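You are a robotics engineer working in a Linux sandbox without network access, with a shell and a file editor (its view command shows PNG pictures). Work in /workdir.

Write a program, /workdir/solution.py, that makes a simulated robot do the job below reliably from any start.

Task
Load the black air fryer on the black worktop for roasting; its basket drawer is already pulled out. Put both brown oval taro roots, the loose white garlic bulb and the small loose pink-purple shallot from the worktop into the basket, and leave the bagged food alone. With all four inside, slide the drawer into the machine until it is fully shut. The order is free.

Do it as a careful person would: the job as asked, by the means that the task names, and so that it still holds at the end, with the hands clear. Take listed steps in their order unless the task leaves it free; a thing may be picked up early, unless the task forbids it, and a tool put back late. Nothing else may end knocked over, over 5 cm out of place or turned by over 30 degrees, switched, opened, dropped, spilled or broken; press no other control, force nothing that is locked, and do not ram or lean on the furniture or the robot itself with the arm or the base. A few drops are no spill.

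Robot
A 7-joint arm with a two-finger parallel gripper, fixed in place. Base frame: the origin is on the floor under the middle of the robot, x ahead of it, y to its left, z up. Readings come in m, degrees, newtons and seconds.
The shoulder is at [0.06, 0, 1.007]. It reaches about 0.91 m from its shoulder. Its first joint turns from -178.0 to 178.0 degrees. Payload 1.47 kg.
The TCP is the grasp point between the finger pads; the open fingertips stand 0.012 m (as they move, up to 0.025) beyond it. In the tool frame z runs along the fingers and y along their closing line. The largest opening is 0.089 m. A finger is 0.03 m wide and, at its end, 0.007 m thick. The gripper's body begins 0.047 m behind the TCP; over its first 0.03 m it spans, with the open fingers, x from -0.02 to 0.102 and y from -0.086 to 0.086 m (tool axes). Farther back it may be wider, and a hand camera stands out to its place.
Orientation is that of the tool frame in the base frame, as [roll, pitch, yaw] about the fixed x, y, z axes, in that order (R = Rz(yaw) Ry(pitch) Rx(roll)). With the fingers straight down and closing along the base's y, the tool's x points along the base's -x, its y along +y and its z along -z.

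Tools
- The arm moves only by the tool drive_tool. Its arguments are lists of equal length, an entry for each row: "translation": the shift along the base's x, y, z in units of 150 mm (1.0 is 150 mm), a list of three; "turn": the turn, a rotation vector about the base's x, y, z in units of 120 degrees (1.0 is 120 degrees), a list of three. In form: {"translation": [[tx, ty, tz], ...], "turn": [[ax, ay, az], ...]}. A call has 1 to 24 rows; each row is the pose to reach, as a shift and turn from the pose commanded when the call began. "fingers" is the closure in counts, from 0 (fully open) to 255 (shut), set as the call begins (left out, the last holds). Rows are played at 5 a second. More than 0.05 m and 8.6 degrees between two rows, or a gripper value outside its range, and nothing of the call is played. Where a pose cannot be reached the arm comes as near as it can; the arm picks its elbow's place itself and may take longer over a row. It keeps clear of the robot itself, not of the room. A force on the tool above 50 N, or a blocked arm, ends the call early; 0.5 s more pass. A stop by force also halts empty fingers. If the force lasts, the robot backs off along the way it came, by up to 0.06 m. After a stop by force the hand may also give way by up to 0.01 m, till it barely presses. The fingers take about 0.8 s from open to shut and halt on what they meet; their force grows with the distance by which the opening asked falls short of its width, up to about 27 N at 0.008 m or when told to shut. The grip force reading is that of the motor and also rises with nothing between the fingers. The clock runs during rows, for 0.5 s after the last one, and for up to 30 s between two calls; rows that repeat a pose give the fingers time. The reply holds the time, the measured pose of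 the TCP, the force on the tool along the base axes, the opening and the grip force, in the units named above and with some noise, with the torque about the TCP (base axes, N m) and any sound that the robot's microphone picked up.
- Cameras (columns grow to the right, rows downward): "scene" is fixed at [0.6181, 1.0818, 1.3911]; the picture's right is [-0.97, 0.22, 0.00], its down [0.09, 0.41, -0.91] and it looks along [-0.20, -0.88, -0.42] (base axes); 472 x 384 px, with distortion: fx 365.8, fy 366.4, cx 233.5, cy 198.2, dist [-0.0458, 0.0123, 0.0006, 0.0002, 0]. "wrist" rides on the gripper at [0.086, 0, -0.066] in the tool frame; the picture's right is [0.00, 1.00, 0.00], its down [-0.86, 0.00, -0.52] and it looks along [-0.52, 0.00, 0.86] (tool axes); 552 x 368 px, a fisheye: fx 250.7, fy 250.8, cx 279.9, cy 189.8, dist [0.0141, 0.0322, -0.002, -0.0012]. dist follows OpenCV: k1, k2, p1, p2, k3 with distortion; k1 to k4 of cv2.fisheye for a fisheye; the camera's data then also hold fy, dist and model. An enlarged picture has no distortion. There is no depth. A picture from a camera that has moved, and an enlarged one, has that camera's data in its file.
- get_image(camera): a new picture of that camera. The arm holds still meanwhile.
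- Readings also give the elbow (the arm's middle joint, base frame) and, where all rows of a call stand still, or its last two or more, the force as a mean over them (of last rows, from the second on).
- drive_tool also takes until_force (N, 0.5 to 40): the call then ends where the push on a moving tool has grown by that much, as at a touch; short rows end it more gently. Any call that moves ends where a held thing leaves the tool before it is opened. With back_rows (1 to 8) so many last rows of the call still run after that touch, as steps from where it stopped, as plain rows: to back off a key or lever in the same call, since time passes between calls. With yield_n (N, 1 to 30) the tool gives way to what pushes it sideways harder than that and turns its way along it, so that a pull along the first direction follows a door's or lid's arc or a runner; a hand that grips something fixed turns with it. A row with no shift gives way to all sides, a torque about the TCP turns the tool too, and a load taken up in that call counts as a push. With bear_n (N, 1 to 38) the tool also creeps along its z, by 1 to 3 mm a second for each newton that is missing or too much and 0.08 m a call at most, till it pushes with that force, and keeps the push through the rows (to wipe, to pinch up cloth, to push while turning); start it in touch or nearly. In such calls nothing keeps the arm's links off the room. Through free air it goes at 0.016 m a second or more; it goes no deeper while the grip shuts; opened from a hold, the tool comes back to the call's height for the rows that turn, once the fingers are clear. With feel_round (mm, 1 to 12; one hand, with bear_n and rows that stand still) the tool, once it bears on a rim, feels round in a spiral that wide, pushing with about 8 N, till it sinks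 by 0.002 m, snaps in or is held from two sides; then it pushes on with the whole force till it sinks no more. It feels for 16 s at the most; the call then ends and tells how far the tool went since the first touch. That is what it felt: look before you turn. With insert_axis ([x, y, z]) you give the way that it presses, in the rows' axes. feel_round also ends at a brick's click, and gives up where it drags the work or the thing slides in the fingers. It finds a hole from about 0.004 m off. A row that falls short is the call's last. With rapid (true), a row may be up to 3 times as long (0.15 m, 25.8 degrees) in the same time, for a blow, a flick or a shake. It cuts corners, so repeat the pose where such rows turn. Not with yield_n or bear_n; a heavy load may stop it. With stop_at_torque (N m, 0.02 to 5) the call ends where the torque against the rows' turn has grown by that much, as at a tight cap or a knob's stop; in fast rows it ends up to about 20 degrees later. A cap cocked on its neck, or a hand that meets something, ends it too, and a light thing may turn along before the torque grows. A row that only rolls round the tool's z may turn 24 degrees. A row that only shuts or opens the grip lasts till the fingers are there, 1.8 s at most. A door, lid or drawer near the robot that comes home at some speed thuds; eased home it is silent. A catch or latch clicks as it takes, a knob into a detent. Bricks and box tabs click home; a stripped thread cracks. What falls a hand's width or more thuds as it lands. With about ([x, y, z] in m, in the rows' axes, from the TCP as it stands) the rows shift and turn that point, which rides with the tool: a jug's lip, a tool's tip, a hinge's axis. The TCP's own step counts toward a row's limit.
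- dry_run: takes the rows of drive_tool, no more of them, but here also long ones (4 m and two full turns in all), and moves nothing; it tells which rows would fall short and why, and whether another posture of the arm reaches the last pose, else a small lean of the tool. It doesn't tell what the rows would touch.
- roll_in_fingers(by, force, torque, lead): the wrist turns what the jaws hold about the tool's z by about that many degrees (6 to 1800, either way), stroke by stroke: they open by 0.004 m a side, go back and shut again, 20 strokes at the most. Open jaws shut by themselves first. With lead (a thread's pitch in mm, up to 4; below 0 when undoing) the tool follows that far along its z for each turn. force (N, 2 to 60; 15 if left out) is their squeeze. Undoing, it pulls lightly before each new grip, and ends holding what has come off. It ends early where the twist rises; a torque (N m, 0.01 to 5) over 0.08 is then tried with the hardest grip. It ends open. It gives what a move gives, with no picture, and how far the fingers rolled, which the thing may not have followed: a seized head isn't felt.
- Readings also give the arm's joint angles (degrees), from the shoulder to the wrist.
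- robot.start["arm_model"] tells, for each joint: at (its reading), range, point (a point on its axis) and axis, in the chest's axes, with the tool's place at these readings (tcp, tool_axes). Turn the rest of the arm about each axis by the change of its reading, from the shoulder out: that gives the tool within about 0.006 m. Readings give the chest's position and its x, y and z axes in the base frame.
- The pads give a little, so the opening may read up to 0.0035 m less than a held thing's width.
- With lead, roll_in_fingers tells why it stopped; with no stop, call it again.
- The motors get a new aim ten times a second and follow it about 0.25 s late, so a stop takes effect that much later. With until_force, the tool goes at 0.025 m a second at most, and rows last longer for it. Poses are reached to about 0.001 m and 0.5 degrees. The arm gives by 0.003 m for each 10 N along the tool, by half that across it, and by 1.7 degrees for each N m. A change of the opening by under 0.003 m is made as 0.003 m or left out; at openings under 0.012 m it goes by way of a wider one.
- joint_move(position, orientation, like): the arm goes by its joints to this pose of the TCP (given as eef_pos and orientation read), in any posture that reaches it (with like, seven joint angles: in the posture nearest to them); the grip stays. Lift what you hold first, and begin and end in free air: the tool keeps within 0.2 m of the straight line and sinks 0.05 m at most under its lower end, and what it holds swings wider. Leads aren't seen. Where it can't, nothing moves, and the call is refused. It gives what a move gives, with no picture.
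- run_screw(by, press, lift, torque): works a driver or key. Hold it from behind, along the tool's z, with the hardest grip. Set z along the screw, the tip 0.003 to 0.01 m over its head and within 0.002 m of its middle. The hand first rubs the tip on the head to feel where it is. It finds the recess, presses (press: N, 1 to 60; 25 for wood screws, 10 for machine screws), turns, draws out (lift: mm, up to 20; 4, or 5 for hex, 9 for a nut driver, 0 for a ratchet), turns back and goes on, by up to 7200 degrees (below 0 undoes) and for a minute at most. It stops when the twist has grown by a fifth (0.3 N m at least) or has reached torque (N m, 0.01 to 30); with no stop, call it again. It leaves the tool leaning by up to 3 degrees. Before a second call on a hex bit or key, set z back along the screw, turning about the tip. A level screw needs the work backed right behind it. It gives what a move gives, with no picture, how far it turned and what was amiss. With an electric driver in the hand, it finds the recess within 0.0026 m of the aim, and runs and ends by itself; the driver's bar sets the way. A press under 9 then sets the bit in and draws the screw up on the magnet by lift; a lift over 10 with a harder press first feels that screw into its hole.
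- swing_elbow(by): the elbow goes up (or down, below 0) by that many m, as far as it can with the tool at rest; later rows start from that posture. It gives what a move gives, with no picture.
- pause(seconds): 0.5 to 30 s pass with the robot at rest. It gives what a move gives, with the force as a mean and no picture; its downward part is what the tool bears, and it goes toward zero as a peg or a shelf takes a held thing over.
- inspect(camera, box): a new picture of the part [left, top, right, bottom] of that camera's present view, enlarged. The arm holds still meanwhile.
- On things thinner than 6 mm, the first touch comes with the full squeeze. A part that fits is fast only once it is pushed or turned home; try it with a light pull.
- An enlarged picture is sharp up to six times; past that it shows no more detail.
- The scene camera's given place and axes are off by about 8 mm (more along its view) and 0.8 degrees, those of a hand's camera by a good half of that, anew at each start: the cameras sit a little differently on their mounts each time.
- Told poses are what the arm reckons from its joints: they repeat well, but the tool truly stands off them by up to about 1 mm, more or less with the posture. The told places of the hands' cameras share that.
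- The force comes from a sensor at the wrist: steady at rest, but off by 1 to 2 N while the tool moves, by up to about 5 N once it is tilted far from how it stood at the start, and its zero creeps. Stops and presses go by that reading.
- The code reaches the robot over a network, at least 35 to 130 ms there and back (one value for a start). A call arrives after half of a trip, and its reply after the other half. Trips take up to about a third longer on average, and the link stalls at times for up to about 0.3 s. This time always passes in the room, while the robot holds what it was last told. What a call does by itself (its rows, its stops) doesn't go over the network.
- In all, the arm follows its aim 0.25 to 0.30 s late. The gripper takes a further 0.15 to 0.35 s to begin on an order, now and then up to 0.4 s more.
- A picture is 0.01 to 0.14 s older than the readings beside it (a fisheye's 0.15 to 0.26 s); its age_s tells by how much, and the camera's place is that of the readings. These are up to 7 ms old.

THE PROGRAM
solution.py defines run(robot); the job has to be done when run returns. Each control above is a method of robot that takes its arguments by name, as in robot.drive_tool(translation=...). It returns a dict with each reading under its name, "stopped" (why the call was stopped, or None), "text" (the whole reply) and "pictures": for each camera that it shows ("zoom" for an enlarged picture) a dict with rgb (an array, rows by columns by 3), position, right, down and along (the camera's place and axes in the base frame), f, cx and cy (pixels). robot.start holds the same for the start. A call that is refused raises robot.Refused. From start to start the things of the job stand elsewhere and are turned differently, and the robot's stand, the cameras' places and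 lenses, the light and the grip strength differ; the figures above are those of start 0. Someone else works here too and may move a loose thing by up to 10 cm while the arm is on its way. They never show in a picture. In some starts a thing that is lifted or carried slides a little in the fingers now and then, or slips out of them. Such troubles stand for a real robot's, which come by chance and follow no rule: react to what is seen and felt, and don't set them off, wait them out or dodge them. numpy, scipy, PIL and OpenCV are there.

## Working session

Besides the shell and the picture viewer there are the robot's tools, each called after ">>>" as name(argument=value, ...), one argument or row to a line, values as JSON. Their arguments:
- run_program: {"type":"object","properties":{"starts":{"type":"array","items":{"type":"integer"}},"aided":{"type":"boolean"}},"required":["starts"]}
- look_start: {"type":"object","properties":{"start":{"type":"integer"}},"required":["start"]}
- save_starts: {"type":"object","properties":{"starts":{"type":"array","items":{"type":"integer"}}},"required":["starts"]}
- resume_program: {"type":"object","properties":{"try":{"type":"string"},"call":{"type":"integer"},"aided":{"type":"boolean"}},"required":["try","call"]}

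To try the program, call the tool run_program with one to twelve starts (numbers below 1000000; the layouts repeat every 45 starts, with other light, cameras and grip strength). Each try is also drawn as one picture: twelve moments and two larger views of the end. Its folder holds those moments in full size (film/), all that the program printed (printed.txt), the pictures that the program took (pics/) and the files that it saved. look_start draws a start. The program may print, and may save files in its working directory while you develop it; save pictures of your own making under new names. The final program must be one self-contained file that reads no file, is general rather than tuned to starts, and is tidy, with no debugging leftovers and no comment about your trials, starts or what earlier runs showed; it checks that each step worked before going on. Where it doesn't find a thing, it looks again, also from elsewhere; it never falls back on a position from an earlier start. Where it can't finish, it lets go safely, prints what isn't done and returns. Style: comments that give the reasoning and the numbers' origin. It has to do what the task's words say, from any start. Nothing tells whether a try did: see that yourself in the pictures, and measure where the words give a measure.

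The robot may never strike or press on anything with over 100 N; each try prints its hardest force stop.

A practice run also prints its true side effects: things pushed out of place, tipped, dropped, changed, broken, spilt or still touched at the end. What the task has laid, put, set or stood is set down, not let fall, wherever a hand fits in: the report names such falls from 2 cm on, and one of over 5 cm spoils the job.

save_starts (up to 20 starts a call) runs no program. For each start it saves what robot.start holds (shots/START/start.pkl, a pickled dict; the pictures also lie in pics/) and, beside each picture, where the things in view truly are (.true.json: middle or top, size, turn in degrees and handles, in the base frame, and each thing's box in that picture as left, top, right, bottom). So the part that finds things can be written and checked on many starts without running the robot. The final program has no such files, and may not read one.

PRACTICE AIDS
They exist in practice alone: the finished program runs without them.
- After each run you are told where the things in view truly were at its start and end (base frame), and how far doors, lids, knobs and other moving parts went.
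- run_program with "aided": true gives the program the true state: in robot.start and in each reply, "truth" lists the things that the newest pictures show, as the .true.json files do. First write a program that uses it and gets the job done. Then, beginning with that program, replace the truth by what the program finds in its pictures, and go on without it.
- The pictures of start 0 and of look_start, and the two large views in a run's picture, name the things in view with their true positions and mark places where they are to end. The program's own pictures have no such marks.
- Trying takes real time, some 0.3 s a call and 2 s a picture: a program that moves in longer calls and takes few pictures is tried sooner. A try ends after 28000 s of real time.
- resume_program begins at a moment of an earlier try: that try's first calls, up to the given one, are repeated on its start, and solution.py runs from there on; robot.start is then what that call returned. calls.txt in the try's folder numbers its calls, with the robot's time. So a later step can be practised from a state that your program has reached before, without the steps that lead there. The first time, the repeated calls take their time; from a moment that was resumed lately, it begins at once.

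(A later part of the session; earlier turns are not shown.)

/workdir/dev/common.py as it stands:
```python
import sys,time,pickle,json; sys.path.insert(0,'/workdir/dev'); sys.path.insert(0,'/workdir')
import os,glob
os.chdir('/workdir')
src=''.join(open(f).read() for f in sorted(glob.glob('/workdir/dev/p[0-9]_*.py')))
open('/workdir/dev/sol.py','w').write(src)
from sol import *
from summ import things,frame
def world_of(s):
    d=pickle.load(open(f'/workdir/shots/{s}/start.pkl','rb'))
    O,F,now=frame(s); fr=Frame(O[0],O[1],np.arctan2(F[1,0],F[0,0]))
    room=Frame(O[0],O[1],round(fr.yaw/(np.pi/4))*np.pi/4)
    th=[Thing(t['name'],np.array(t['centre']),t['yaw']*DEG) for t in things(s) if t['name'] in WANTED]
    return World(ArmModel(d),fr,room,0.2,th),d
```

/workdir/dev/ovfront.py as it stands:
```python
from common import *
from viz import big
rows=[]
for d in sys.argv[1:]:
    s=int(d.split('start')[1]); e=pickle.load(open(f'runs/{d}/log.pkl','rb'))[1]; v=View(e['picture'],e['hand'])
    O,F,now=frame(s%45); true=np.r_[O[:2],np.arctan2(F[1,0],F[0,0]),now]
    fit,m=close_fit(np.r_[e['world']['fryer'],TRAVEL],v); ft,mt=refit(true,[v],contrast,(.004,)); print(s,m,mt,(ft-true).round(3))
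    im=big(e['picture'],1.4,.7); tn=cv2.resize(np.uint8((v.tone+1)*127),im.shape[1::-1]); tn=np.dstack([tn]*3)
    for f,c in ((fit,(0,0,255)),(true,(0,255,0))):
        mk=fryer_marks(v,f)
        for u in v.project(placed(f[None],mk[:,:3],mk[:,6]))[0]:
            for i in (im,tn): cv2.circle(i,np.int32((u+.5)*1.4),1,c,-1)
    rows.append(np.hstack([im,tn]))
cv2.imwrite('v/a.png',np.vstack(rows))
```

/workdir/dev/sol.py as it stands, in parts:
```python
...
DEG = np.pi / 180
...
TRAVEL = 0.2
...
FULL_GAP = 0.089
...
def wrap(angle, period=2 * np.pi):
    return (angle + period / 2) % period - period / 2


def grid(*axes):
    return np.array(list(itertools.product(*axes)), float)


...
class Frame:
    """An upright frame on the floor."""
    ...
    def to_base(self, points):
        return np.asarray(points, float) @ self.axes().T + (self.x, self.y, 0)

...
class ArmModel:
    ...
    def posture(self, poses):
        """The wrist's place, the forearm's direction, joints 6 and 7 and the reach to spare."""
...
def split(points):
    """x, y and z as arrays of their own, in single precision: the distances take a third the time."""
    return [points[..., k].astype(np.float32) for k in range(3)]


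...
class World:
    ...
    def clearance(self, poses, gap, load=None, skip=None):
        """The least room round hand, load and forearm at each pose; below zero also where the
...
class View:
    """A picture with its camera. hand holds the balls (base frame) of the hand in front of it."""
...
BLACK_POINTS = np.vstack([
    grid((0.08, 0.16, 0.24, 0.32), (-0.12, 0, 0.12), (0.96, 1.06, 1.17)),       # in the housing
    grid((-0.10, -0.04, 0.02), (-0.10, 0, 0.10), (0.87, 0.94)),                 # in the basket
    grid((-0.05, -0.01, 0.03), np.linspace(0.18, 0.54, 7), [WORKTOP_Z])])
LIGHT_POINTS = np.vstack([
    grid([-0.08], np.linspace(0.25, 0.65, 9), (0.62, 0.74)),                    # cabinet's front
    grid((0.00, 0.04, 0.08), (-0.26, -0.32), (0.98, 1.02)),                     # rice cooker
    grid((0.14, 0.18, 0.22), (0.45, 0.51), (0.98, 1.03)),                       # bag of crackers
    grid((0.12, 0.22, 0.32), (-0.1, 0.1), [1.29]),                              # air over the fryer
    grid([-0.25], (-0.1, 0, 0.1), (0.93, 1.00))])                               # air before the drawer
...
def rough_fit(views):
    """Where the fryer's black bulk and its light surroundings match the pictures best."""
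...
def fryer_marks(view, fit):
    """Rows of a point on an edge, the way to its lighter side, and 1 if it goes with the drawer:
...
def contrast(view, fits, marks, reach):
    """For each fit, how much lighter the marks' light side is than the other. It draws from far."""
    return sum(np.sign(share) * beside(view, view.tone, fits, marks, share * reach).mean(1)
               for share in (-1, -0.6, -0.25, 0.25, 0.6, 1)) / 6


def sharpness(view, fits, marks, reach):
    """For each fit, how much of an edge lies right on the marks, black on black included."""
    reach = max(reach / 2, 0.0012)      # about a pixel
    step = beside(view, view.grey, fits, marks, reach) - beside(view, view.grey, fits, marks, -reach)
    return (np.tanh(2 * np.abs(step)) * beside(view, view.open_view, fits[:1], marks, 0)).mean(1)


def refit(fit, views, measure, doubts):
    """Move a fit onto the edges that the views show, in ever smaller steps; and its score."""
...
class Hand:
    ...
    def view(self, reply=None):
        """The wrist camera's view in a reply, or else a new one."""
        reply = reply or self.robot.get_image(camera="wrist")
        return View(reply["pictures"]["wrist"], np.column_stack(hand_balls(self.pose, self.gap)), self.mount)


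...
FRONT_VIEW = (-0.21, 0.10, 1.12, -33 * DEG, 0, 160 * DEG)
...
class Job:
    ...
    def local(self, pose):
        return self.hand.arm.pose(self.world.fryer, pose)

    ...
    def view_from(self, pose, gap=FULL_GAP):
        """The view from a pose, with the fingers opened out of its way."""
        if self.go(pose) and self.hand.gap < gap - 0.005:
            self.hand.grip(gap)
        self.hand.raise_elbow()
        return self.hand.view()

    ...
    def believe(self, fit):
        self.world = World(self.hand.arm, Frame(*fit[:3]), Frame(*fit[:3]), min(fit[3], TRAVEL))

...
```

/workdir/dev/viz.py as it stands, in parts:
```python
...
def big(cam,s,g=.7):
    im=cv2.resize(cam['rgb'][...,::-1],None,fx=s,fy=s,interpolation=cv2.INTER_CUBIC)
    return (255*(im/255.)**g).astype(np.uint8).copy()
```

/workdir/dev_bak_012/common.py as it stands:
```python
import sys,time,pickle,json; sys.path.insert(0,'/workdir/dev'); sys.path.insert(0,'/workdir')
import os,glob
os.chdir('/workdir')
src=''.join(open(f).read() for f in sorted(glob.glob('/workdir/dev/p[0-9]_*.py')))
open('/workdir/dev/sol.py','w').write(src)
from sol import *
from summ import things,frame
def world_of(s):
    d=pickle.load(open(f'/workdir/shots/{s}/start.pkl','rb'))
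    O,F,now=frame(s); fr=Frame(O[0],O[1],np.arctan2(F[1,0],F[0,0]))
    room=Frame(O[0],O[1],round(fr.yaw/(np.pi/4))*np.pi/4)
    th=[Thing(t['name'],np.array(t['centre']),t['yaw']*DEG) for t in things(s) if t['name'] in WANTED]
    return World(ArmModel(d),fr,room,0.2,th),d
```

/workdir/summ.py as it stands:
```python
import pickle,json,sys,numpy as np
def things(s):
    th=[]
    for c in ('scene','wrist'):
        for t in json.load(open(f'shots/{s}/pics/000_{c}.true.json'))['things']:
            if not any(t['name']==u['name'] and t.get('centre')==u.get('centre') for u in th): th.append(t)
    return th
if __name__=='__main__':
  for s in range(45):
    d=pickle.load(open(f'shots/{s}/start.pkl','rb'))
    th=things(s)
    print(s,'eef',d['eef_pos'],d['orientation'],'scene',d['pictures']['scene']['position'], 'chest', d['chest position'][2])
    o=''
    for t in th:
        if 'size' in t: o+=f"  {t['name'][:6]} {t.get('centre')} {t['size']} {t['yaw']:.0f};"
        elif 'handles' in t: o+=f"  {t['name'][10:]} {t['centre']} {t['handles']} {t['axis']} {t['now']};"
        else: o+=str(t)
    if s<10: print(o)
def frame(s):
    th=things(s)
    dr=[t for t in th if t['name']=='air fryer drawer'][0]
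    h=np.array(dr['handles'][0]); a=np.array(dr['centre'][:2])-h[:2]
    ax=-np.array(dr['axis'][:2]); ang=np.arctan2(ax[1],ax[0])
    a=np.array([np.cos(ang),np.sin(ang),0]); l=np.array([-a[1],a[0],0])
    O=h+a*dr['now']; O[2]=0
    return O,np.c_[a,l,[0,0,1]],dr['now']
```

```bash
cd /workdir; export OMP_NUM_THREADS=1; cat > dev/fronts.py <<'E'
from common import *
from multiprocessing import Pool
np.set_printoptions(suppress=True,precision=2,linewidth=200)
def load(d):
    s=int(d.split('start')[1]); L=pickle.load(open(d+'/log.pkl','rb')); e=L[1]
    if not isinstance(e,dict) or not e.get('world') : return None
    sc={k:(np.array(v) if isinstance(v,list) else v) for k,v in json.load(open(d+'/pics/000_scene.json')).items()}; sc['rgb']=cv2.imread(d+'/pics/000_scene.png')[...,::-1].copy()
    O,F,now=frame(s%45); true=np.r_[O[:2],np.arctan2(F[1,0],F[0,0]),now]
    return dict(s=s,true=true,F=F,rough=np.r_[e['world']['fryer'],TRAVEL],scene=View(sc),start=View(L[0]['picture'],L[0]['hand']),front=View(e['picture'],e['hand']),L=L)
def err(c,f): return np.r_[(f[:2]-c['true'][:2])@c['F'][:2,:2]*1e3,wrap(f[2]-c['true'][2])/DEG,(f[3]-c['true'][3])*1e3]
D=[d for d in sorted(glob.glob('runs/01[0-7]_start*')+glob.glob('runs/009_start*')+glob.glob('runs/02[1-9]_start*')+glob.glob('runs/03[0-9]_start*')) if os.path.exists(d+'/log.pkl')]
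E
cat > dev/tv.py <<'E'
from fronts import *
BL=np.vstack([BLACK_POINTS,LIGHT_POINTS]); WT=np.r_[np.full(len(BLACK_POINTS),-1/len(BLACK_POINTS)),np.full(len(LIGHT_POINTS),1/len(LIGHT_POINTS))]/2
def both(v,f,m,r): return contrast(v,f,m,r)+sharpness(v,f,m,r)
def wide(rough,views,measure):
    a, turn, opening = grid(np.arange(-6, 7) * 0.015, np.arange(-4, 5) * 4 * DEG, (0.14, 0.17, TRAVEL)).T
    seeds = []
    for left in np.arange(-8, 9) * 0.015:
        fits = np.c_[Frame(*rough[:3]).to_base(np.c_[a, left + 0 * a, 0 * a])[:, :2], rough[2] + turn, opening]
        scores = sum(measure(v, fits, fryer_marks(v, fits.mean(0)), 0.015) for v in views)
        seeds.append((fits[np.argmax(scores)], scores.max()))
    seeds = sorted(seeds, key=lambda seed: -seed[1])[:4]
    return max((refit(fit, views, measure, (0.015, 0.008, 0.004)) for fit, _ in seeds), key=lambda found: found[1])
V={'both':lambda c:wide(c['rough'],[c['front']],both),'c3':lambda c:wide(c['rough'],[c['front'],c['scene'],c['start']],contrast),
   'b3':lambda c:wide(c['rough'],[c['front'],c['scene'],c['start']],both),'c2':lambda c:wide(c['rough'],[c['scene'],c['start']],contrast),'b2':lambda c:wide(c['rough'],[c['scene'],c['start']],both)}
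def one(arg):
    d,k=arg; c=load(d)
    if not c: return None
    t=time.time(); f,m=V[k](c); e=err(c,f); return np.r_[c['s'],e,e[0]-e[3],m,time.time()-t]
for k in sys.argv[1:]:
    with Pool(2) as p: A=np.array([r for r in p.map(one,[(d,k) for d in D]) if r is not None])
    print(k,len(A),'s a l yaw open panel match t'); print(A.min(0),A.max(0),A.std(0),sep='\n'); print(A[np.argsort(-np.abs(A[:,3])-np.abs(A[:,2])/5)[:4]]); print(A[np.argsort(A[:,6])[:3]],flush=True)
E
timeout 570 python dev/tv.py both c3 b3 c2
```

```text
both 40 s a l yaw open panel match t
[  0.   -51.29  -9.22  -1.02 -50.43 -11.9    0.65   1.66]
[1039.      9.86   11.9     3.27   13.45   10.7     0.95    2.62]
[353.6   10.72   4.66   1.03  10.13   5.55   0.08   0.19]
[[ 36.   -12.36   9.34   3.27  -8.05  -4.31   0.86   2.21]
 [169.   -11.76   6.83   2.34  -3.54  -8.22   0.91   1.66]
 [ 94.   -11.6    3.37   2.87 -13.42   1.82   0.87   2.14]
 [119.   -17.28   7.51   1.8   -6.68 -10.61   0.87   2.41]]
[[1036.    -30.67    4.03    1.78  -22.28   -8.39    0.65    2.04]
 [1039.      0.81   -0.43   -0.09    7.59   -6.78    0.66    2.03]
 [ 131.     -9.78   -1.11    1.98   -6.03   -3.75    0.7     2.08]]
c3 40 s a l yaw open panel match t
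[   0.    -24.25 -106.37   -2.07  -20.82  -11.      0.32    4.35]
[1039.     30.82   13.63   11.34   20.6    25.88    0.73    6.03]
[353.6    9.23  17.72   2.22   8.88   6.82   0.1    0.34]
[[1036.     -6.08 -106.37    0.86  -14.22    8.15    0.32    4.72]
 [1026.      0.35   -5.94   11.34   11.05  -10.7     0.4     5.42]
 [ 161.     30.82  -26.8     3.7     4.94   25.88    0.43    5.29]
 [  36.    -17.77   10.49    4.29   -9.55   -8.22    0.33    5.18]]
[[1037.     -3.42   -1.46    1.57   -2.91   -0.5     0.32    4.85]
 [1036.     -6.08 -106.37    0.86  -14.22    8.15    0.32    4.72]
 [  36.    -17.77   10.49    4.29   -9.55   -8.22    0.33    5.18]]
b3 40 s a l yaw open panel match t
[  0.   -20.75 -19.16  -3.19 -27.04 -11.91   1.24   5.75]
[1039.     12.39    9.79    4.8    19.52   17.61    2.06    8.03]
[353.6    6.79   4.82   1.26   8.49   6.09   0.2    0.49]
[[ 106.    -20.75    0.11    4.8   -27.04    6.29    1.5     7.21]
 [1037.     -5.72  -19.16   -0.48  -12.13    6.41    1.24    6.64]
 [ 119.     -4.21   -4.4    -3.19    7.7   -11.91    1.38    7.05]
 [ 149.      5.03    8.64   -2.12   -6.25   11.28    1.77    6.82]]
[[1037.     -5.72  -19.16   -0.48  -12.13    6.41    1.24    6.64]
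 [1036.     -0.99   -2.66   -0.26    3.61   -4.61    1.27    7.04]
 [ 127.     -3.28   -2.94   -0.33   -1.2    -2.09    1.35    7.29]]
c2 40 s a l yaw open panel match t
[  0.   -32.65 -96.51 -16.33 -41.13 -11.14   0.14   3.62]
[1039.     34.53   43.92    5.71   20.71   43.76    0.43    4.72]
[353.6   13.    19.71   4.14  15.63  12.2    0.06   0.26]
[[ 147.     16.35  -54.45  -16.33  -27.41   43.76    0.14    3.84]
 [ 121.     34.53  -96.51    1.22   10.87   23.66    0.28    4.22]
 [1036.     -8.89   18.09  -16.14  -39.3    30.41    0.19    4.18]
 [ 169.    -30.24   43.92    2.67  -19.5   -10.74    0.28    4.07]]
[[ 147.     16.35  -54.45  -16.33  -27.41   43.76    0.14    3.84]
 [  94.    -10.95   -6.76    0.67   -9.86   -1.08    0.17    4.02]
 [1036.     -8.89   18.09  -16.14  -39.3    30.41    0.19    4.18]]
```

```bash
cd /workdir; export OMP_NUM_THREADS=1; python dev/ovfront.py 017_start153; python - <<'E'
import sys; sys.path.insert(0,'dev')
from common import *
print(sorted(round(frame(s)[2],3) for s in range(45)))
E
grep survey runs/017_start153/debug.txt; python -c "
import sys; sys.path.insert(0,'dev')
from common import *
print(frame(18))"
```

```text
153 0.2732042991556227 0.2624425484488408 [ 0.003  0.004 -0.008  0.   ]
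[0.139, 0.177, 0.182, 0.182, 0.183, 0.186, 0.187, 0.187, 0.187, 0.187, 0.188, 0.188, 0.188, 0.188, 0.189, 0.193, 0.194, 0.197, 0.197, 0.2, 0.2, 0.2, 0.2, 0.2, 0.2, 0.2, 0.2, 0.2, 0.2, 0.2, 0.2, 0.2, 0.2, 0.2, 0.2, 0.2, 0.2, 0.2, 0.2, 0.2, 0.2, 0.2, 0.2, 0.2, 0.2]
[27] survey [ 410.8 -282.7  -44.6] room [ 415.1 -286.9  -45.4] 0.195 mount [ 2.7  2.2 -9.8] [-0.5 -0.   0.2]
(array([ 0.41542136, -0.28842136,  0.        ]), array([[ 0.70710678,  0.70710678,  0.        ],
       [-0.70710678,  0.70710678,  0.        ],
       [ 0.        ,  0.        ,  1.        ]]), 0.2)
```

View /workdir/v/a.png

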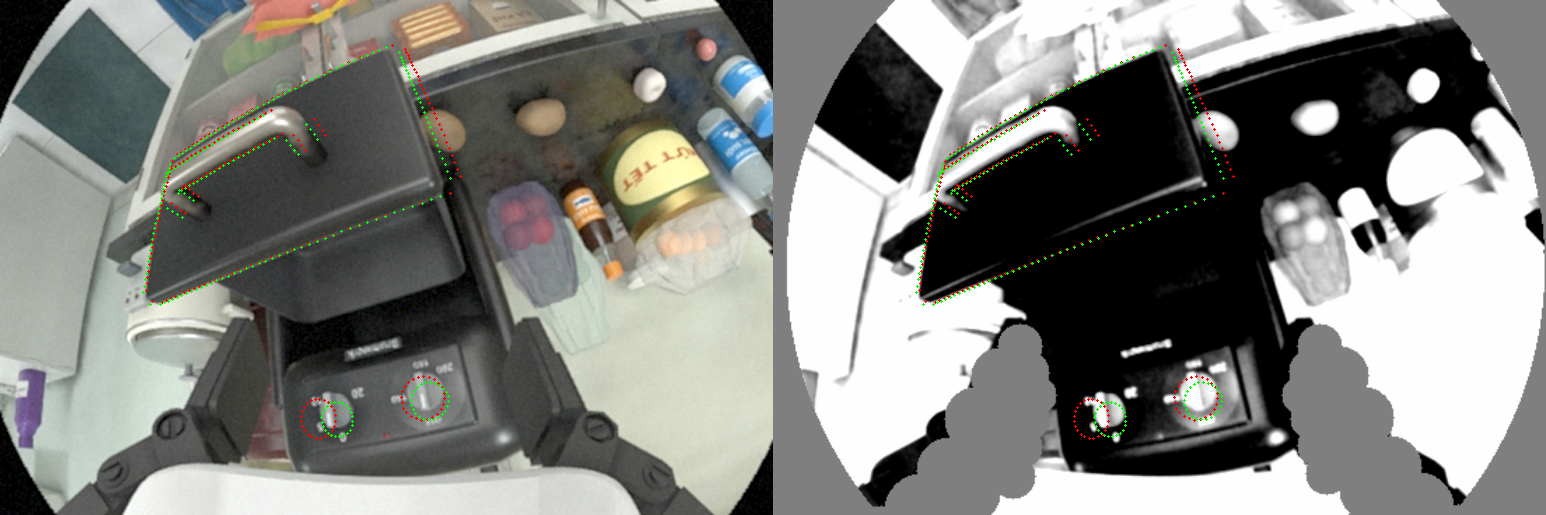

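```bash
cd /workdir; export OMP_NUM_THREADS=1; python - <<'E'
import sys; sys.path.insert(0,'dev')
from common import *
np.set_printoptions(suppress=True,precision=1,linewidth=200)
for H in ((-.13,.05,1.24,-8*DEG,0,165*DEG),(-.14,.06,1.24,-10*DEG,0,160*DEG),(-.12,.14,1.22,-10*DEG,10*DEG,140*DEG),(-.15,.04,1.26,-6*DEG,0,170*DEG)):
    R=[]
    for s in range(45):
        w,d=world_of(s); p=w.arm.pose(w.fryer,H); po=w.arm.posture(p)
        R.append((w.clearance(p[None],FULL_GAP)[0]*1e3,po[2]/DEG,po[3]/DEG,po[4]*1e3))
    print(np.min(R,0),np.max(R,0))
E
python dev/common.py; cat dev/sol.py > solution.py; cat >> solution.py <<'E'

def run(robot):
    import pickle
    j = Job(robot); h = j.hand; L = []
    def keep(v): L.append(dict(picture=v.picture, hand=v.hand, pose=h.pose, world=j.world and dict(fryer=(j.world.fryer.x, j.world.fryer.y, j.world.fryer.yaw)))); return v
    fit = rough_fit([View(robot.start["pictures"]["scene"]), keep(h.view(robot.start))]); j.believe(fit)
    for pose in ((-.14, .06, 1.24, -10 * DEG, 0, 160 * DEG), (-.12, .14, 1.22, -10 * DEG, 10 * DEG, 140 * DEG), FRONT_VIEW):
        keep(j.view_from(j.local(pose)))
    pickle.dump([L[0], L[3], L[1], L[2]], open('log.pkl', 'wb'))
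E
```

```text
[  63.6   98.4 -151.9   71.4] [  65.1  102.7 -122.7  129.1]
[  79.5   95.7 -144.5   79.2] [  81.4  101.5 -114.   136.5]
[  60.2   99.2 -112.1   28.6] [ 65.5 108.4 -85.9 110.6]
[  75.3  104.8 -158.1   60.9] [  76.6  108.6 -127.5  114.4]
```

>>> run_program(
  starts=[1036,1039,153,36,1026,1037,1,16,106,119,94,161],
  aided=true,
)

```text
start 1036: the program ran to its end; ended at 9 s after 9 calls; force stops 0; side effects: none; picture: runs/021_start1036/film.png
truly, at the start (base frame, m): taro root middle [0.066, 0.641, 0.841], turned -46.0 degrees; air fryer basket top [0.247, 0.446, 0.848], turned -45.0 degrees; taro root middle [0.012, 0.694, 0.841], turned 47.0 degrees; garlic bulb middle [0.109, 0.535, 0.837], turned -48.0 degrees; shallot middle [0.133, 0.692, 0.833], turned -172.0 degrees; air fryer drawer middle [0.189, 0.388, 0.911], slid to 0.2 (shut 0.0, open 0.2); air fryer timer dial middle [0.318, 0.442, 1.103], turned to 0.0 degrees (shut 0.0, open 240.0); air fryer heat dial middle [0.244, 0.516, 1.103], turned to 0.0 degrees (shut 0.0, open 230.0); rice cooker lid middle [0.5, 0.271, 1.004], turned -45.0 degrees; air fryer middle [0.395, 0.593, 1.01], turned -45.0 degrees; rice cooker lever middle [0.411, 0.182, 0.891], slid to -0.0 (shut 0.0, open 0.016); rice cooker pot middle [0.5, 0.271, 0.923], turned -45.0 degrees; rice cooker middle [0.496, 0.267, 0.895], turned -45.0 degrees; market bag middle [0.16, 0.538, 1.665], turned -45.0 degrees; peach cloth middle [0.653, 0.47, 1.156], its own corners [[0.535, 0.467, 1.116], [0.701, 0.348, 1.138], [0.784, 0.482, 1.154], [0.622, 0.594, 1.154]], 86% lying open; rice cooker plug middle [0.655, 0.299, 1.02], turned -135.0 degrees
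truly, at the end (base frame, m): taro root middle [0.066, 0.641, 0.841], turned -46.0 degrees; taro root middle [0.012, 0.694, 0.841], turned 47.0 degrees; garlic bulb middle [0.109, 0.535, 0.837], turned -48.0 degrees; shallot middle [0.133, 0.692, 0.833], turned -172.0 degrees; air fryer drawer middle [0.189, 0.388, 0.911], slid to 0.2 (shut 0.0, open 0.2); air fryer heat dial middle [0.244, 0.516, 1.103], turned to 0.0 degrees (shut 0.0, open 230.0); air fryer timer dial middle [0.318, 0.442, 1.103], turned to 0.0 degrees (shut 0.0, open 240.0); air fryer middle [0.395, 0.593, 1.01], turned -45.0 degrees; rice cooker lever middle [0.411, 0.182, 0.891], slid to -0.0 (shut 0.0, open 0.016); rice cooker lid middle [0.5, 0.271, 1.004], turned -45.0 degrees; rice cooker pot middle [0.5, 0.271, 0.923], turned -45.0 degrees
truly, parts that move: air fryer drawer slides from 0 (shut) to 200 (open) mm: 200 at the start, 200 to 200 on the way, 200 at the end; air fryer timer dial turns from 0 (shut) to 240 (open) degrees: 0 at the start, 0 to 0 on the way, 0 at the end; air fryer heat dial turns from 0 (shut) to 230 (open) degrees: 0 at the start, 0 to 0 on the way, 0 at the end; rice cooker lever slides from 0 (shut) to 16 (open) mm: -0 at the start, -0 to -0 on the way, -0 at the end

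start 1039: the program ran to its end; ended at 9 s after 9 calls; force stops 0; side effects: none; picture: runs/021_start1039/film.png
truly, at the start (base frame, m): taro root middle [0.073, 0.656, 0.841], turned 97.0 degrees; air fryer basket top [0.283, 0.41, 0.848], turned -45.0 degrees; taro root middle [-0.017, 0.743, 0.841], turned 17.0 degrees; garlic bulb middle [0.119, 0.551, 0.837], turned -103.0 degrees; shallot middle [0.005, 0.632, 0.833], turned -45.0 degrees; air fryer drawer middle [0.225, 0.352, 0.911], slid to 0.2 (shut 0.0, open 0.2); air fryer timer dial middle [0.353, 0.407, 1.103], turned to 0.0 degrees (shut 0.0, open 240.0); air fryer heat dial middle [0.279, 0.481, 1.103], turned to 0.0 degrees (shut 0.0, open 230.0); market bag middle [0.196, 0.503, 1.665], turned -45.0 degrees; air fryer middle [0.43, 0.558, 1.01], turned -45.0 degrees
truly, at the end (base frame, m): taro root middle [0.073, 0.656, 0.841], turned 97.0 degrees; taro root middle [-0.017, 0.743, 0.841], turned 17.0 degrees; garlic bulb middle [0.119, 0.551, 0.837], turned -103.0 degrees; shallot middle [0.005, 0.632, 0.833], turned -45.0 degrees; air fryer drawer middle [0.225, 0.352, 0.911], slid to 0.2 (shut 0.0, open 0.2); air fryer heat dial middle [0.279, 0.481, 1.103], turned to 0.0 degrees (shut 0.0, open 230.0); air fryer timer dial middle [0.353, 0.407, 1.103], turned to 0.0 degrees (shut 0.0, open 240.0); air fryer middle [0.43, 0.558, 1.01], turned -45.0 degrees; rice cooker lever middle [0.447, 0.147, 0.891], slid to -0.0 (shut 0.0, open 0.016); rice cooker lid middle [0.535, 0.236, 1.004], turned -45.0 degrees
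truly, parts that move: air fryer drawer slides from 0 (shut) to 200 (open) mm: 200 at the start, 200 to 200 on the way, 200 at the end; air fryer timer dial turns from 0 (shut) to 240 (open) degrees: 0 at the start, 0 to 0 on the way, 0 at the end; air fryer heat dial turns from 0 (shut) to 230 (open) degrees: 0 at the start, 0 to 0 on the way, 0 at the end; rice cooker lever slides from 0 (shut) to 16 (open) mm: -0 at the start, -0 to -0 on the way, -0 at the end

start 153: the program ran to its end; ended at 11 s after 9 calls; force stops 0; side effects: none; picture: runs/021_start153/film.png
truly, at the start (base frame, m): taro root middle [0.508, -0.164, 0.841], turned 168.0 degrees; air fryer basket top [0.41, -0.283, 0.848], turned -135.0 degrees; taro root middle [0.615, -0.097, 0.841], turned -133.0 degrees; garlic bulb middle [0.732, 0.022, 0.837], turned 4.0 degrees; shallot middle [0.773, 0.115, 0.833], turned -20.0 degrees; air fryer drawer middle [0.352, -0.225, 0.911], slid to 0.2 (shut 0.0, open 0.2); air fryer heat dial middle [0.48, -0.28, 1.103], turned to 0.0 degrees (shut 0.0, open 230.0); market bag middle [0.503, -0.196, 1.665], turned -135.0 degrees; air fryer timer dial middle [0.407, -0.353, 1.103], turned to 0.0 degrees (shut 0.0, open 240.0)
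truly, at the end (base frame, m): taro root middle [0.508, -0.164, 0.841], turned 168.0 degrees; taro root middle [0.615, -0.097, 0.841], turned -133.0 degrees; garlic bulb middle [0.732, 0.022, 0.837], turned 4.0 degrees; shallot middle [0.773, 0.115, 0.833], turned -20.0 degrees; air fryer drawer middle [0.352, -0.225, 0.911], slid to 0.2 (shut 0.0, open 0.2); air fryer heat dial middle [0.48, -0.28, 1.103], turned to 0.0 degrees (shut 0.0, open 230.0); air fryer timer dial middle [0.407, -0.353, 1.103], turned to 0.0 degrees (shut 0.0, open 240.0); air fryer middle [0.558, -0.43, 1.01], turned -135.0 degrees
truly, parts that move: air fryer drawer slides from 0 (shut) to 200 (open) mm: 200 at the start, 200 to 200 on the way, 200 at the end; air fryer heat dial turns from 0 (shut) to 230 (open) degrees: 0 at the start, 0 to 0 on the way, 0 at the end; air fryer timer dial turns from 0 (shut) to 240 (open) degrees: 0 at the start, 0 to 0 on the way, 0 at the end

start 36: the program ran to its end; ended at 9 s after 9 calls; force stops 0; side effects: none; picture: runs/021_start36/film.png
truly, at the start (base frame, m): taro root middle [0.45, 0.323, 0.841], turned -72.0 degrees; air fryer basket top [0.499, 0.142, 0.848], turned -92.0 degrees; taro root middle [0.473, 0.556, 0.841], turned -161.0 degrees; garlic bulb middle [0.423, 0.407, 0.837], turned -45.0 degrees; shallot middle [0.499, 0.477, 0.833], turned -8.0 degrees; air fryer drawer middle [0.417, 0.144, 0.911], slid to 0.1389 (shut 0.0, open 0.2); air fryer heat dial middle [0.486, 0.194, 1.103], turned to 0.0 degrees (shut 0.0, open 230.0); air fryer timer dial middle [0.483, 0.09, 1.103], turned to 0.0 degrees (shut 0.0, open 240.0); market bag middle [0.444, 0.267, 1.665], turned -90.0 degrees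; air fryer middle [0.646, 0.138, 1.01], turned -92.0 degrees
truly, at the end (base frame, m): taro root middle [0.45, 0.323, 0.841], turned -72.0 degrees; taro root middle [0.473, 0.556, 0.841], turned -161.0 degrees; garlic bulb middle [0.423, 0.407, 0.837], turned -45.0 degrees; shallot middle [0.499, 0.477, 0.833], turned -8.0 degrees; air fryer drawer middle [0.417, 0.144, 0.911], slid to 0.1389 (shut 0.0, open 0.2); air fryer heat dial middle [0.486, 0.194, 1.103], turned to 0.0 degrees (shut 0.0, open 230.0); air fryer timer dial middle [0.483, 0.09, 1.103], turned to 0.0 degrees (shut 0.0, open 240.0); air fryer middle [0.646, 0.138, 1.01], turned -92.0 degrees
truly, parts that move: air fryer drawer slides from 0 (shut) to 200 (open) mm: 138.9 at the start, 138.9 to 138.9 on the way, 138.9 at the end; air fryer heat dial turns from 0 (shut) to 230 (open) degrees: 0 at the start, 0 to 0 on the way, 0 at the end; air fryer timer dial turns from 0 (shut) to 240 (open) degrees: 0 at the start, 0 to 0 on the way, 0 at the end

start 1026: the program ran to its end; ended at 9 s after 9 calls; force stops 0; side effects: none; picture: runs/021_start1026/film.png
truly, at the start (base frame, m): taro root middle [0.45, 0.323, 0.841], turned -72.0 degrees; air fryer basket top [0.492, 0.143, 0.848], turned -92.0 degrees; taro root middle [0.473, 0.556, 0.841], turned -161.0 degrees; garlic bulb middle [0.423, 0.407, 0.837], turned -45.0 degrees; shallot middle [0.499, 0.477, 0.833], turned -8.0 degrees; air fryer drawer middle [0.41, 0.146, 0.911], slid to 0.1443 (shut 0.0, open 0.2); air fryer heat dial middle [0.486, 0.196, 1.103], turned to 0.0 degrees (shut 0.0, open 230.0); air fryer timer dial middle [0.482, 0.092, 1.103], turned to 0.0 degrees (shut 0.0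, open 240.0); air fryer middle [0.645, 0.139, 1.01], turned -92.0 degrees
truly, at the end (base frame, m): taro root middle [0.45, 0.323, 0.841], turned -72.0 degrees; taro root middle [0.473, 0.556, 0.841], turned -161.0 degrees; garlic bulb middle [0.423, 0.407, 0.837], turned -45.0 degrees; shallot middle [0.499, 0.477, 0.833], turned -8.0 degrees; air fryer drawer middle [0.41, 0.146, 0.911], slid to 0.1443 (shut 0.0, open 0.2); air fryer heat dial middle [0.486, 0.196, 1.103], turned to 0.0 degrees (shut 0.0, open 230.0); air fryer timer dial middle [0.482, 0.092, 1.103], turned to 0.0 degrees (shut 0.0, open 240.0); air fryer middle [0.645, 0.139, 1.01], turned -92.0 degrees
truly, parts that move: air fryer drawer slides from 0 (shut) to 200 (open) mm: 144.3 at the start, 144.3 to 144.3 on the way, 144.3 at the end; air fryer heat dial turns from 0 (shut) to 230 (open) degrees: 0 at the start, 0 to 0 on the way, 0 at the end; air fryer timer dial turns from 0 (shut) to 240 (open) degrees: 0 at the start, 0 to 0 on the way, 0 at the end

start 1037: the program ran to its end; ended at 13 s after 9 calls; force stops 0; side effects: none; picture: runs/021_start1037/film.png
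truly, at the start (base frame, m): taro root middle [0.15, 0.666, 0.841], turned 148.0 degrees; taro root middle [0.013, 0.753, 0.841], turned -171.0 degrees; garlic bulb middle [0.106, 0.771, 0.837], turned 53.0 degrees; shallot middle [0.138, 0.588, 0.833], turned -45.0 degrees; air fryer drawer middle [0.225, 0.423, 0.911], slid to 0.2 (shut 0.0, open 0.2)
truly, at the end (base frame, m): taro root middle [0.15, 0.666, 0.841], turned 148.0 degrees; taro root middle [0.013, 0.753, 0.841], turned -171.0 degrees; garlic bulb middle [0.106, 0.771, 0.837], turned 53.0 degrees; shallot middle [0.138, 0.588, 0.833], turned -45.0 degrees; air fryer drawer middle [0.225, 0.423, 0.911], slid to 0.2 (shut 0.0, open 0.2); air fryer heat dial middle [0.279, 0.551, 1.103], turned to 0.0 degrees (shut 0.0, open 230.0); air fryer timer dial middle [0.353, 0.478, 1.103], turned to 0.0 degrees (shut 0.0, open 240.0); air fryer middle [0.43, 0.628, 1.01], turned -45.0 degrees; rice cooker lever middle [0.447, 0.218, 0.891], slid to -0.0 (shut 0.0, open 0.016); rice cooker lid middle [0.535, 0.306, 1.004], turned -45.0 degrees
truly, parts that move: air fryer drawer slides from 0 (shut) to 200 (open) mm: 200 at the start, 200 to 200 on the way, 200 at the end; air fryer heat dial turns from 0 (shut) to 230 (open) degrees: 0 at the start, 0 to 0 on the way, 0 at the end; air fryer timer dial turns from 0 (shut) to 240 (open) degrees: 0 at the start, 0 to 0 on the way, 0 at the end; rice cooker lever slides from 0 (shut) to 16 (open) mm: -0 at the start, -0 to -0 on the way, -0 at the end

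start 1: the program ran to its end; ended at 10 s after 9 calls; force stops 0; side effects: none; picture: runs/021_start1/film.png
truly, at the start (base frame, m): taro root middle [0.066, 0.641, 0.841], turned -46.0 degrees; air fryer basket top [0.247, 0.446, 0.848], turned -45.0 degrees; taro root middle [0.012, 0.694, 0.841], turned 47.0 degrees; garlic bulb middle [0.109, 0.535, 0.837], turned -48.0 degrees; shallot middle [0.133, 0.692, 0.833], turned -172.0 degrees; air fryer drawer middle [0.189, 0.388, 0.911], slid to 0.2 (shut 0.0, open 0.2); air fryer timer dial middle [0.318, 0.442, 1.103], turned to 0.0 degrees (shut 0.0, open 240.0); air fryer heat dial middle [0.244, 0.516, 1.103], turned to 0.0 degrees (shut 0.0, open 230.0); rice cooker lid middle [0.5, 0.271, 1.004], turned -45.0 degrees; rice cooker lever middle [0.411, 0.182, 0.891], slid to -0.0 (shut 0.0, open 0.016); rice cooker pot middle [0.5, 0.271, 0.923], turned -45.0 degrees; rice cooker middle [0.496, 0.267, 0.895], turned -45.0 degrees; air fryer middle [0.395, 0.593, 1.01], turned -45.0 degrees; rice cooker plug middle [0.655, 0.299, 1.02], turned -135.0 degrees; peach cloth middle [0.653, 0.47, 1.156], its own corners [[0.535, 0.467, 1.116], [0.701, 0.348, 1.138], [0.784, 0.482, 1.154], [0.622, 0.594, 1.154]], 86% lying open; basket lid middle [0.672, 0.467, 1.138], turned -45.0 degrees
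truly, at the end (base frame, m): taro root middle [0.066, 0.641, 0.841], turned -46.0 degrees; taro root middle [0.012, 0.694, 0.841], turned 47.0 degrees; garlic bulb middle [0.109, 0.535, 0.837], turned -48.0 degrees; shallot middle [0.133, 0.692, 0.833], turned -172.0 degrees; air fryer drawer middle [0.189, 0.388, 0.911], slid to 0.2 (shut 0.0, open 0.2); air fryer heat dial middle [0.244, 0.516, 1.103], turned to 0.0 degrees (shut 0.0, open 230.0); air fryer timer dial middle [0.318, 0.442, 1.103], turned to 0.0 degrees (shut 0.0, open 240.0); air fryer middle [0.395, 0.593, 1.01], turned -45.0 degrees; rice cooker lever middle [0.411, 0.182, 0.891], slid to -0.0 (shut 0.0, open 0.016); rice cooker lid middle [0.5, 0.271, 1.004], turned -45.0 degrees
truly, parts that move: air fryer drawer slides from 0 (shut) to 200 (open) mm: 200 at the start, 200 to 200 on the way, 200 at the end; air fryer timer dial turns from 0 (shut) to 240 (open) degrees: 0 at the start, 0 to 0 on the way, 0 at the end; air fryer heat dial turns from 0 (shut) to 230 (open) degrees: 0 at the start, 0 to 0 on the way, 0 at the end; rice cooker lever slides from 0 (shut) to 16 (open) mm: -0 at the start, -0 to -0 on the way, -0 at the end

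start 16: the program ran to its end; ended at 11 s after 9 calls; force stops 0; side effects: none; picture: runs/021_start16/film.png
truly, at the start (base frame, m): taro root middle [0.632, -0.039, 0.841], turned -3.0 degrees; taro root middle [0.822, 0.149, 0.841], turned 140.0 degrees; garlic bulb middle [0.679, 0.031, 0.837], turned 69.0 degrees; shallot middle [0.751, -0.008, 0.833], turned -145.0 degrees; air fryer drawer middle [0.388, -0.189, 0.911], slid to 0.2 (shut 0.0, open 0.2)
truly, at the end (base frame, m): taro root middle [0.632, -0.039, 0.841], turned -3.0 degrees; taro root middle [0.822, 0.149, 0.841], turned 140.0 degrees; garlic bulb middle [0.679, 0.031, 0.837], turned 69.0 degrees; shallot middle [0.751, -0.008, 0.833], turned -145.0 degrees; air fryer drawer middle [0.388, -0.189, 0.911], slid to 0.2 (shut 0.0, open 0.2); air fryer heat dial middle [0.516, -0.244, 1.103], turned to 0.0 degrees (shut 0.0, open 230.0); air fryer timer dial middle [0.442, -0.318, 1.103], turned to 0.0 degrees (shut 0.0, open 240.0)
truly, parts that move: air fryer drawer slides from 0 (shut) to 200 (open) mm: 200 at the start, 200 to 200 on the way, 200 at the end; air fryer heat dial turns from 0 (shut) to 230 (open) degrees: 0 at the start, 0 to 0 on the way, 0 at the end; air fryer timer dial turns from 0 (shut) to 240 (open) degrees: 0 at the start, 0 to 0 on the way, 0 at the end

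start 106: the program ran to its end; ended at 11 s after 9 calls; force stops 0; side effects: none; picture: runs/021_start106/film.png
truly, at the start (base frame, m): taro root middle [0.632, -0.039, 0.841], turned -3.0 degrees; taro root middle [0.822, 0.149, 0.841], turned 140.0 degrees; garlic bulb middle [0.679, 0.031, 0.837], turned 69.0 degrees; shallot middle [0.751, -0.008, 0.833], turned -145.0 degrees; air fryer drawer middle [0.388, -0.189, 0.911], slid to 0.2 (shut 0.0, open 0.2)
truly, at the end (base frame, m): taro root middle [0.632, -0.039, 0.841], turned -3.0 degrees; taro root middle [0.822, 0.149, 0.841], turned 140.0 degrees; garlic bulb middle [0.679, 0.031, 0.837], turned 69.0 degrees; shallot middle [0.751, -0.008, 0.833], turned -145.0 degrees; air fryer drawer middle [0.388, -0.189, 0.911], slid to 0.2 (shut 0.0, open 0.2); air fryer heat dial middle [0.516, -0.244, 1.103], turned to 0.0 degrees (shut 0.0, open 230.0); air fryer timer dial middle [0.442, -0.318, 1.103], turned to 0.0 degrees (shut 0.0, open 240.0)
truly, parts that move: air fryer drawer slides from 0 (shut) to 200 (open) mm: 200 at the start, 200 to 200 on the way, 200 at the end; air fryer heat dial turns from 0 (shut) to 230 (open) degrees: 0 at the start, 0 to 0 on the way, 0 at the end; air fryer timer dial turns from 0 (shut) to 240 (open) degrees: 0 at the start, 0 to 0 on the way, 0 at the end

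start 119: the program ran to its end; ended at 18 s after 11 calls; force stops 0; side effects: none; picture: runs/021_start119/film.png
truly, at the start (base frame, m): taro root middle [0.745, -0.182, 0.841], turned -149.0 degrees; air fryer basket top [0.481, -0.353, 0.848], turned -135.0 degrees; taro root middle [0.773, -0.039, 0.841], turned -65.0 degrees; garlic bulb middle [0.679, -0.243, 0.837], turned -106.0 degrees; shallot middle [0.829, 0.018, 0.833], turned 161.0 degrees; air fryer drawer middle [0.423, -0.295, 0.911], slid to 0.2 (shut 0.0, open 0.2); air fryer heat dial middle [0.551, -0.35, 1.103], turned to 0.0 degrees (shut 0.0, open 230.0); air fryer timer dial middle [0.478, -0.424, 1.103], turned to 0.0 degrees (shut 0.0, open 240.0)
truly, at the end (base frame, m): taro root middle [0.745, -0.182, 0.841], turned -149.0 degrees; taro root middle [0.773, -0.039, 0.841], turned -65.0 degrees; garlic bulb middle [0.679, -0.243, 0.837], turned -106.0 degrees; shallot middle [0.829, 0.018, 0.833], turned 161.0 degrees; air fryer drawer middle [0.423, -0.295, 0.911], slid to 0.2 (shut 0.0, open 0.2); air fryer heat dial middle [0.551, -0.35, 1.103], turned to 0.0 degrees (shut 0.0, open 230.0); air fryer timer dial middle [0.478, -0.424, 1.103], turned to 0.0 degrees (shut 0.0, open 240.0); air fryer middle [0.628, -0.501, 1.01], turned -135.0 degrees
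truly, parts that move: air fryer drawer slides from 0 (shut) to 200 (open) mm: 200 at the start, 200 to 200 on the way, 200 at the end; air fryer heat dial turns from 0 (shut) to 230 (open) degrees: 0 at the start, 0 to 0 on the way, 0 at the end; air fryer timer dial turns from 0 (shut) to 240 (open) degrees: 0 at the start, 0 to 0 on the way, 0 at the end

start 94: the program ran to its end; ended at 9 s after 9 calls; force stops 0; side effects: none; picture: runs/021_start94/film.png
truly, at the start (base frame, m): taro root middle [0.074, 0.656, 0.841], turned 97.0 degrees; air fryer basket top [0.283, 0.41, 0.848], turned -45.0 degrees; taro root middle [-0.016, 0.743, 0.841], turned 17.0 degrees; garlic bulb middle [0.12, 0.551, 0.837], turned -103.0 degrees; shallot middle [0.006, 0.632, 0.833], turned -45.0 degrees; air fryer drawer middle [0.225, 0.352, 0.911], slid to 0.2 (shut 0.0, open 0.2); air fryer heat dial middle [0.28, 0.48, 1.103], turned to 0.0 degrees (shut 0.0, open 230.0); air fryer timer dial middle [0.353, 0.407, 1.103], turned to 0.0 degrees (shut 0.0, open 240.0); market bag middle [0.196, 0.503, 1.665], turned -45.0 degrees; air fryer middle [0.43, 0.558, 1.01], turned -45.0 degrees
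truly, at the end (base frame, m): taro root middle [0.074, 0.656, 0.841], turned 97.0 degrees; taro root middle [-0.016, 0.743, 0.841], turned 17.0 degrees; garlic bulb middle [0.12, 0.551, 0.837], turned -103.0 degrees; shallot middle [0.006, 0.632, 0.833], turned -45.0 degrees; air fryer drawer middle [0.225, 0.352, 0.911], slid to 0.2 (shut 0.0, open 0.2); air fryer heat dial middle [0.28, 0.48, 1.103], turned to 0.0 degrees (shut 0.0, open 230.0); air fryer timer dial middle [0.353, 0.407, 1.103], turned to 0.0 degrees (shut 0.0, open 240.0); air fryer middle [0.43, 0.558, 1.01], turned -45.0 degrees
truly, parts that move: air fryer drawer slides from 0 (shut) to 200 (open) mm: 200 at the start, 200 to 200 on the way, 200 at the end; air fryer heat dial turns from 0 (shut) to 230 (open) degrees: 0 at the start, 0 to 0 on the way, 0 at the end; air fryer timer dial turns from 0 (shut) to 240 (open) degrees: 0 at the start, 0 to 0 on the way, 0 at the end

start 161: the program ran to its end; ended at 10 s after 9 calls; force stops 0; side effects: none; picture: runs/021_start161/film.png
truly, at the start (base frame, m): taro root middle [0.144, 0.632, 0.841], turned 142.0 degrees; air fryer basket top [0.318, 0.446, 0.848], turned -45.0 degrees; taro root middle [0.085, 0.735, 0.841], turned -2.0 degrees; garlic bulb middle [0.205, 0.672, 0.837], turned -45.0 degrees; shallot middle [0.192, 0.532, 0.833], turned -100.0 degrees; air fryer drawer middle [0.26, 0.388, 0.911], slid to 0.2 (shut 0.0, open 0.2); air fryer heat dial middle [0.315, 0.516, 1.103], turned to 0.0 degrees (shut 0.0, open 230.0); air fryer timer dial middle [0.388, 0.442, 1.103], turned to 0.0 degrees (shut 0.0, open 240.0); air fryer middle [0.465, 0.593, 1.01], turned -45.0 degrees
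truly, at the end (base frame, m): taro root middle [0.144, 0.632, 0.841], turned 142.0 degrees; taro root middle [0.085, 0.735, 0.841], turned -2.0 degrees; garlic bulb middle [0.205, 0.672, 0.837], turned -45.0 degrees; shallot middle [0.192, 0.532, 0.833], turned -100.0 degrees; air fryer drawer middle [0.26, 0.388, 0.911], slid to 0.2 (shut 0.0, open 0.2); air fryer heat dial middle [0.315, 0.516, 1.103], turned to 0.0 degrees (shut 0.0, open 230.0); air fryer timer dial middle [0.388, 0.442, 1.103], turned to 0.0 degrees (shut 0.0, open 240.0); air fryer middle [0.465, 0.593, 1.01], turned -45.0 degrees; rice cooker lever middle [0.482, 0.182, 0.891], slid to -0.0 (shut 0.0, open 0.016); rice cooker lid middle [0.571, 0.271, 1.004], turned -45.0 degrees
truly, parts that move: air fryer drawer slides from 0 (shut) to 200 (open) mm: 200 at the start, 200 to 200 on the way, 200 at the end; air fryer heat dial turns from 0 (shut) to 230 (open) degrees: 0 at the start, 0 to 0 on the way, 0 at the end; air fryer timer dial turns from 0 (shut) to 240 (open) degrees: 0 at the start, 0 to 0 on the way, 0 at the end; rice cooker lever slides from 0 (shut) to 16 (open) mm: -0 at the start, -0 to -0 on the way, -0 at the end
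```

```bash
cd /workdir; export OMP_NUM_THREADS=1; cp dev/solution_017.py solution.py; python - <<'E'
import sys; sys.path.insert(0,'dev')
from common import *
from viz import big
rows=[]
for s in (1036,153,36):
    L=pickle.load(open(f'runs/021_start{s}/log.pkl','rb'))
    rows.append(np.hstack([big(L[k]['picture'],1,.7) for k in (2,3)]))
cv2.imwrite('v/a.png',np.vstack(rows))
E
```

```text
(no output)
```

View /workdir/v/a.png

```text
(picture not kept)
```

```bash
cd /workdir; export OMP_NUM_THREADS=1; cat > dev/tv2.py <<'E'
from fronts import *
exec(open('dev/tv.py').read().split('V={')[0].split('\n',1)[1])
def vw(c,k): return View(c['L'][k]['picture'],c['L'][k]['hand'])
V={'h1':lambda c:wide(c['rough'],[vw(c,2)],both),'h2':lambda c:wide(c['rough'],[vw(c,3)],both),
   'h1f':lambda c:wide(c['rough'],[vw(c,2),c['front']],both),'h2f':lambda c:wide(c['rough'],[vw(c,3),c['front']],both)}
def one(arg):
    d,k=arg; c=load(d); t=time.time(); f,m=V[k](c); e=err(c,f); return np.r_[c['s'],e,e[0]-e[3],m,time.time()-t]
D=sorted(glob.glob('runs/021_start*'))
for k in sys.argv[1:]:
    with Pool(2) as p: A=np.array(p.map(one,[(d,k) for d in D]))
    print(k,len(A),'s a l yaw open panel match t'); print(A.min(0),A.max(0),A.std(0),sep='\n',flush=True)
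E
timeout 570 python dev/tv2.py h1 h2 h1f h2f
```

```text
h1 12 s a l yaw open panel match t
[  1.   -15.7   -9.07  -2.91 -22.14  -9.09   0.54   1.5 ]
[1039.     10.26   12.86    3.8    14.1    32.4     0.79    1.87]
[449.7    7.36   5.39   1.51  10.18  10.63   0.09   0.12]
h2 12 s a l yaw open panel match t
[  1.    -8.61 -10.25  -0.38 -34.02  -9.38   0.51   1.51]
[1039.      9.07    9.5     2.59   15.25   33.17    0.78    1.84]
[449.7    5.48   5.41   0.78  11.33  11.1    0.06   0.11]
h1f 12 s a l yaw open panel match t
[ 1.   -9.43 -8.75 -0.35 -7.88 -9.25  1.25  2.94]
[1039.      8.61    8.65    2.38   10.37    7.14    1.62    3.61]
[449.7    4.69   4.56   0.74   5.48   5.07   0.13   0.17]
h2f 12 s a l yaw open panel match t
[  1.   -12.42  -8.23  -0.89  -8.68  -9.42   1.2    2.94]
[1039.      6.82   11.18    1.89   14.63    5.95    1.47    3.13]
[449.7    5.81   5.09   0.84   6.82   5.31   0.08   0.05]
```

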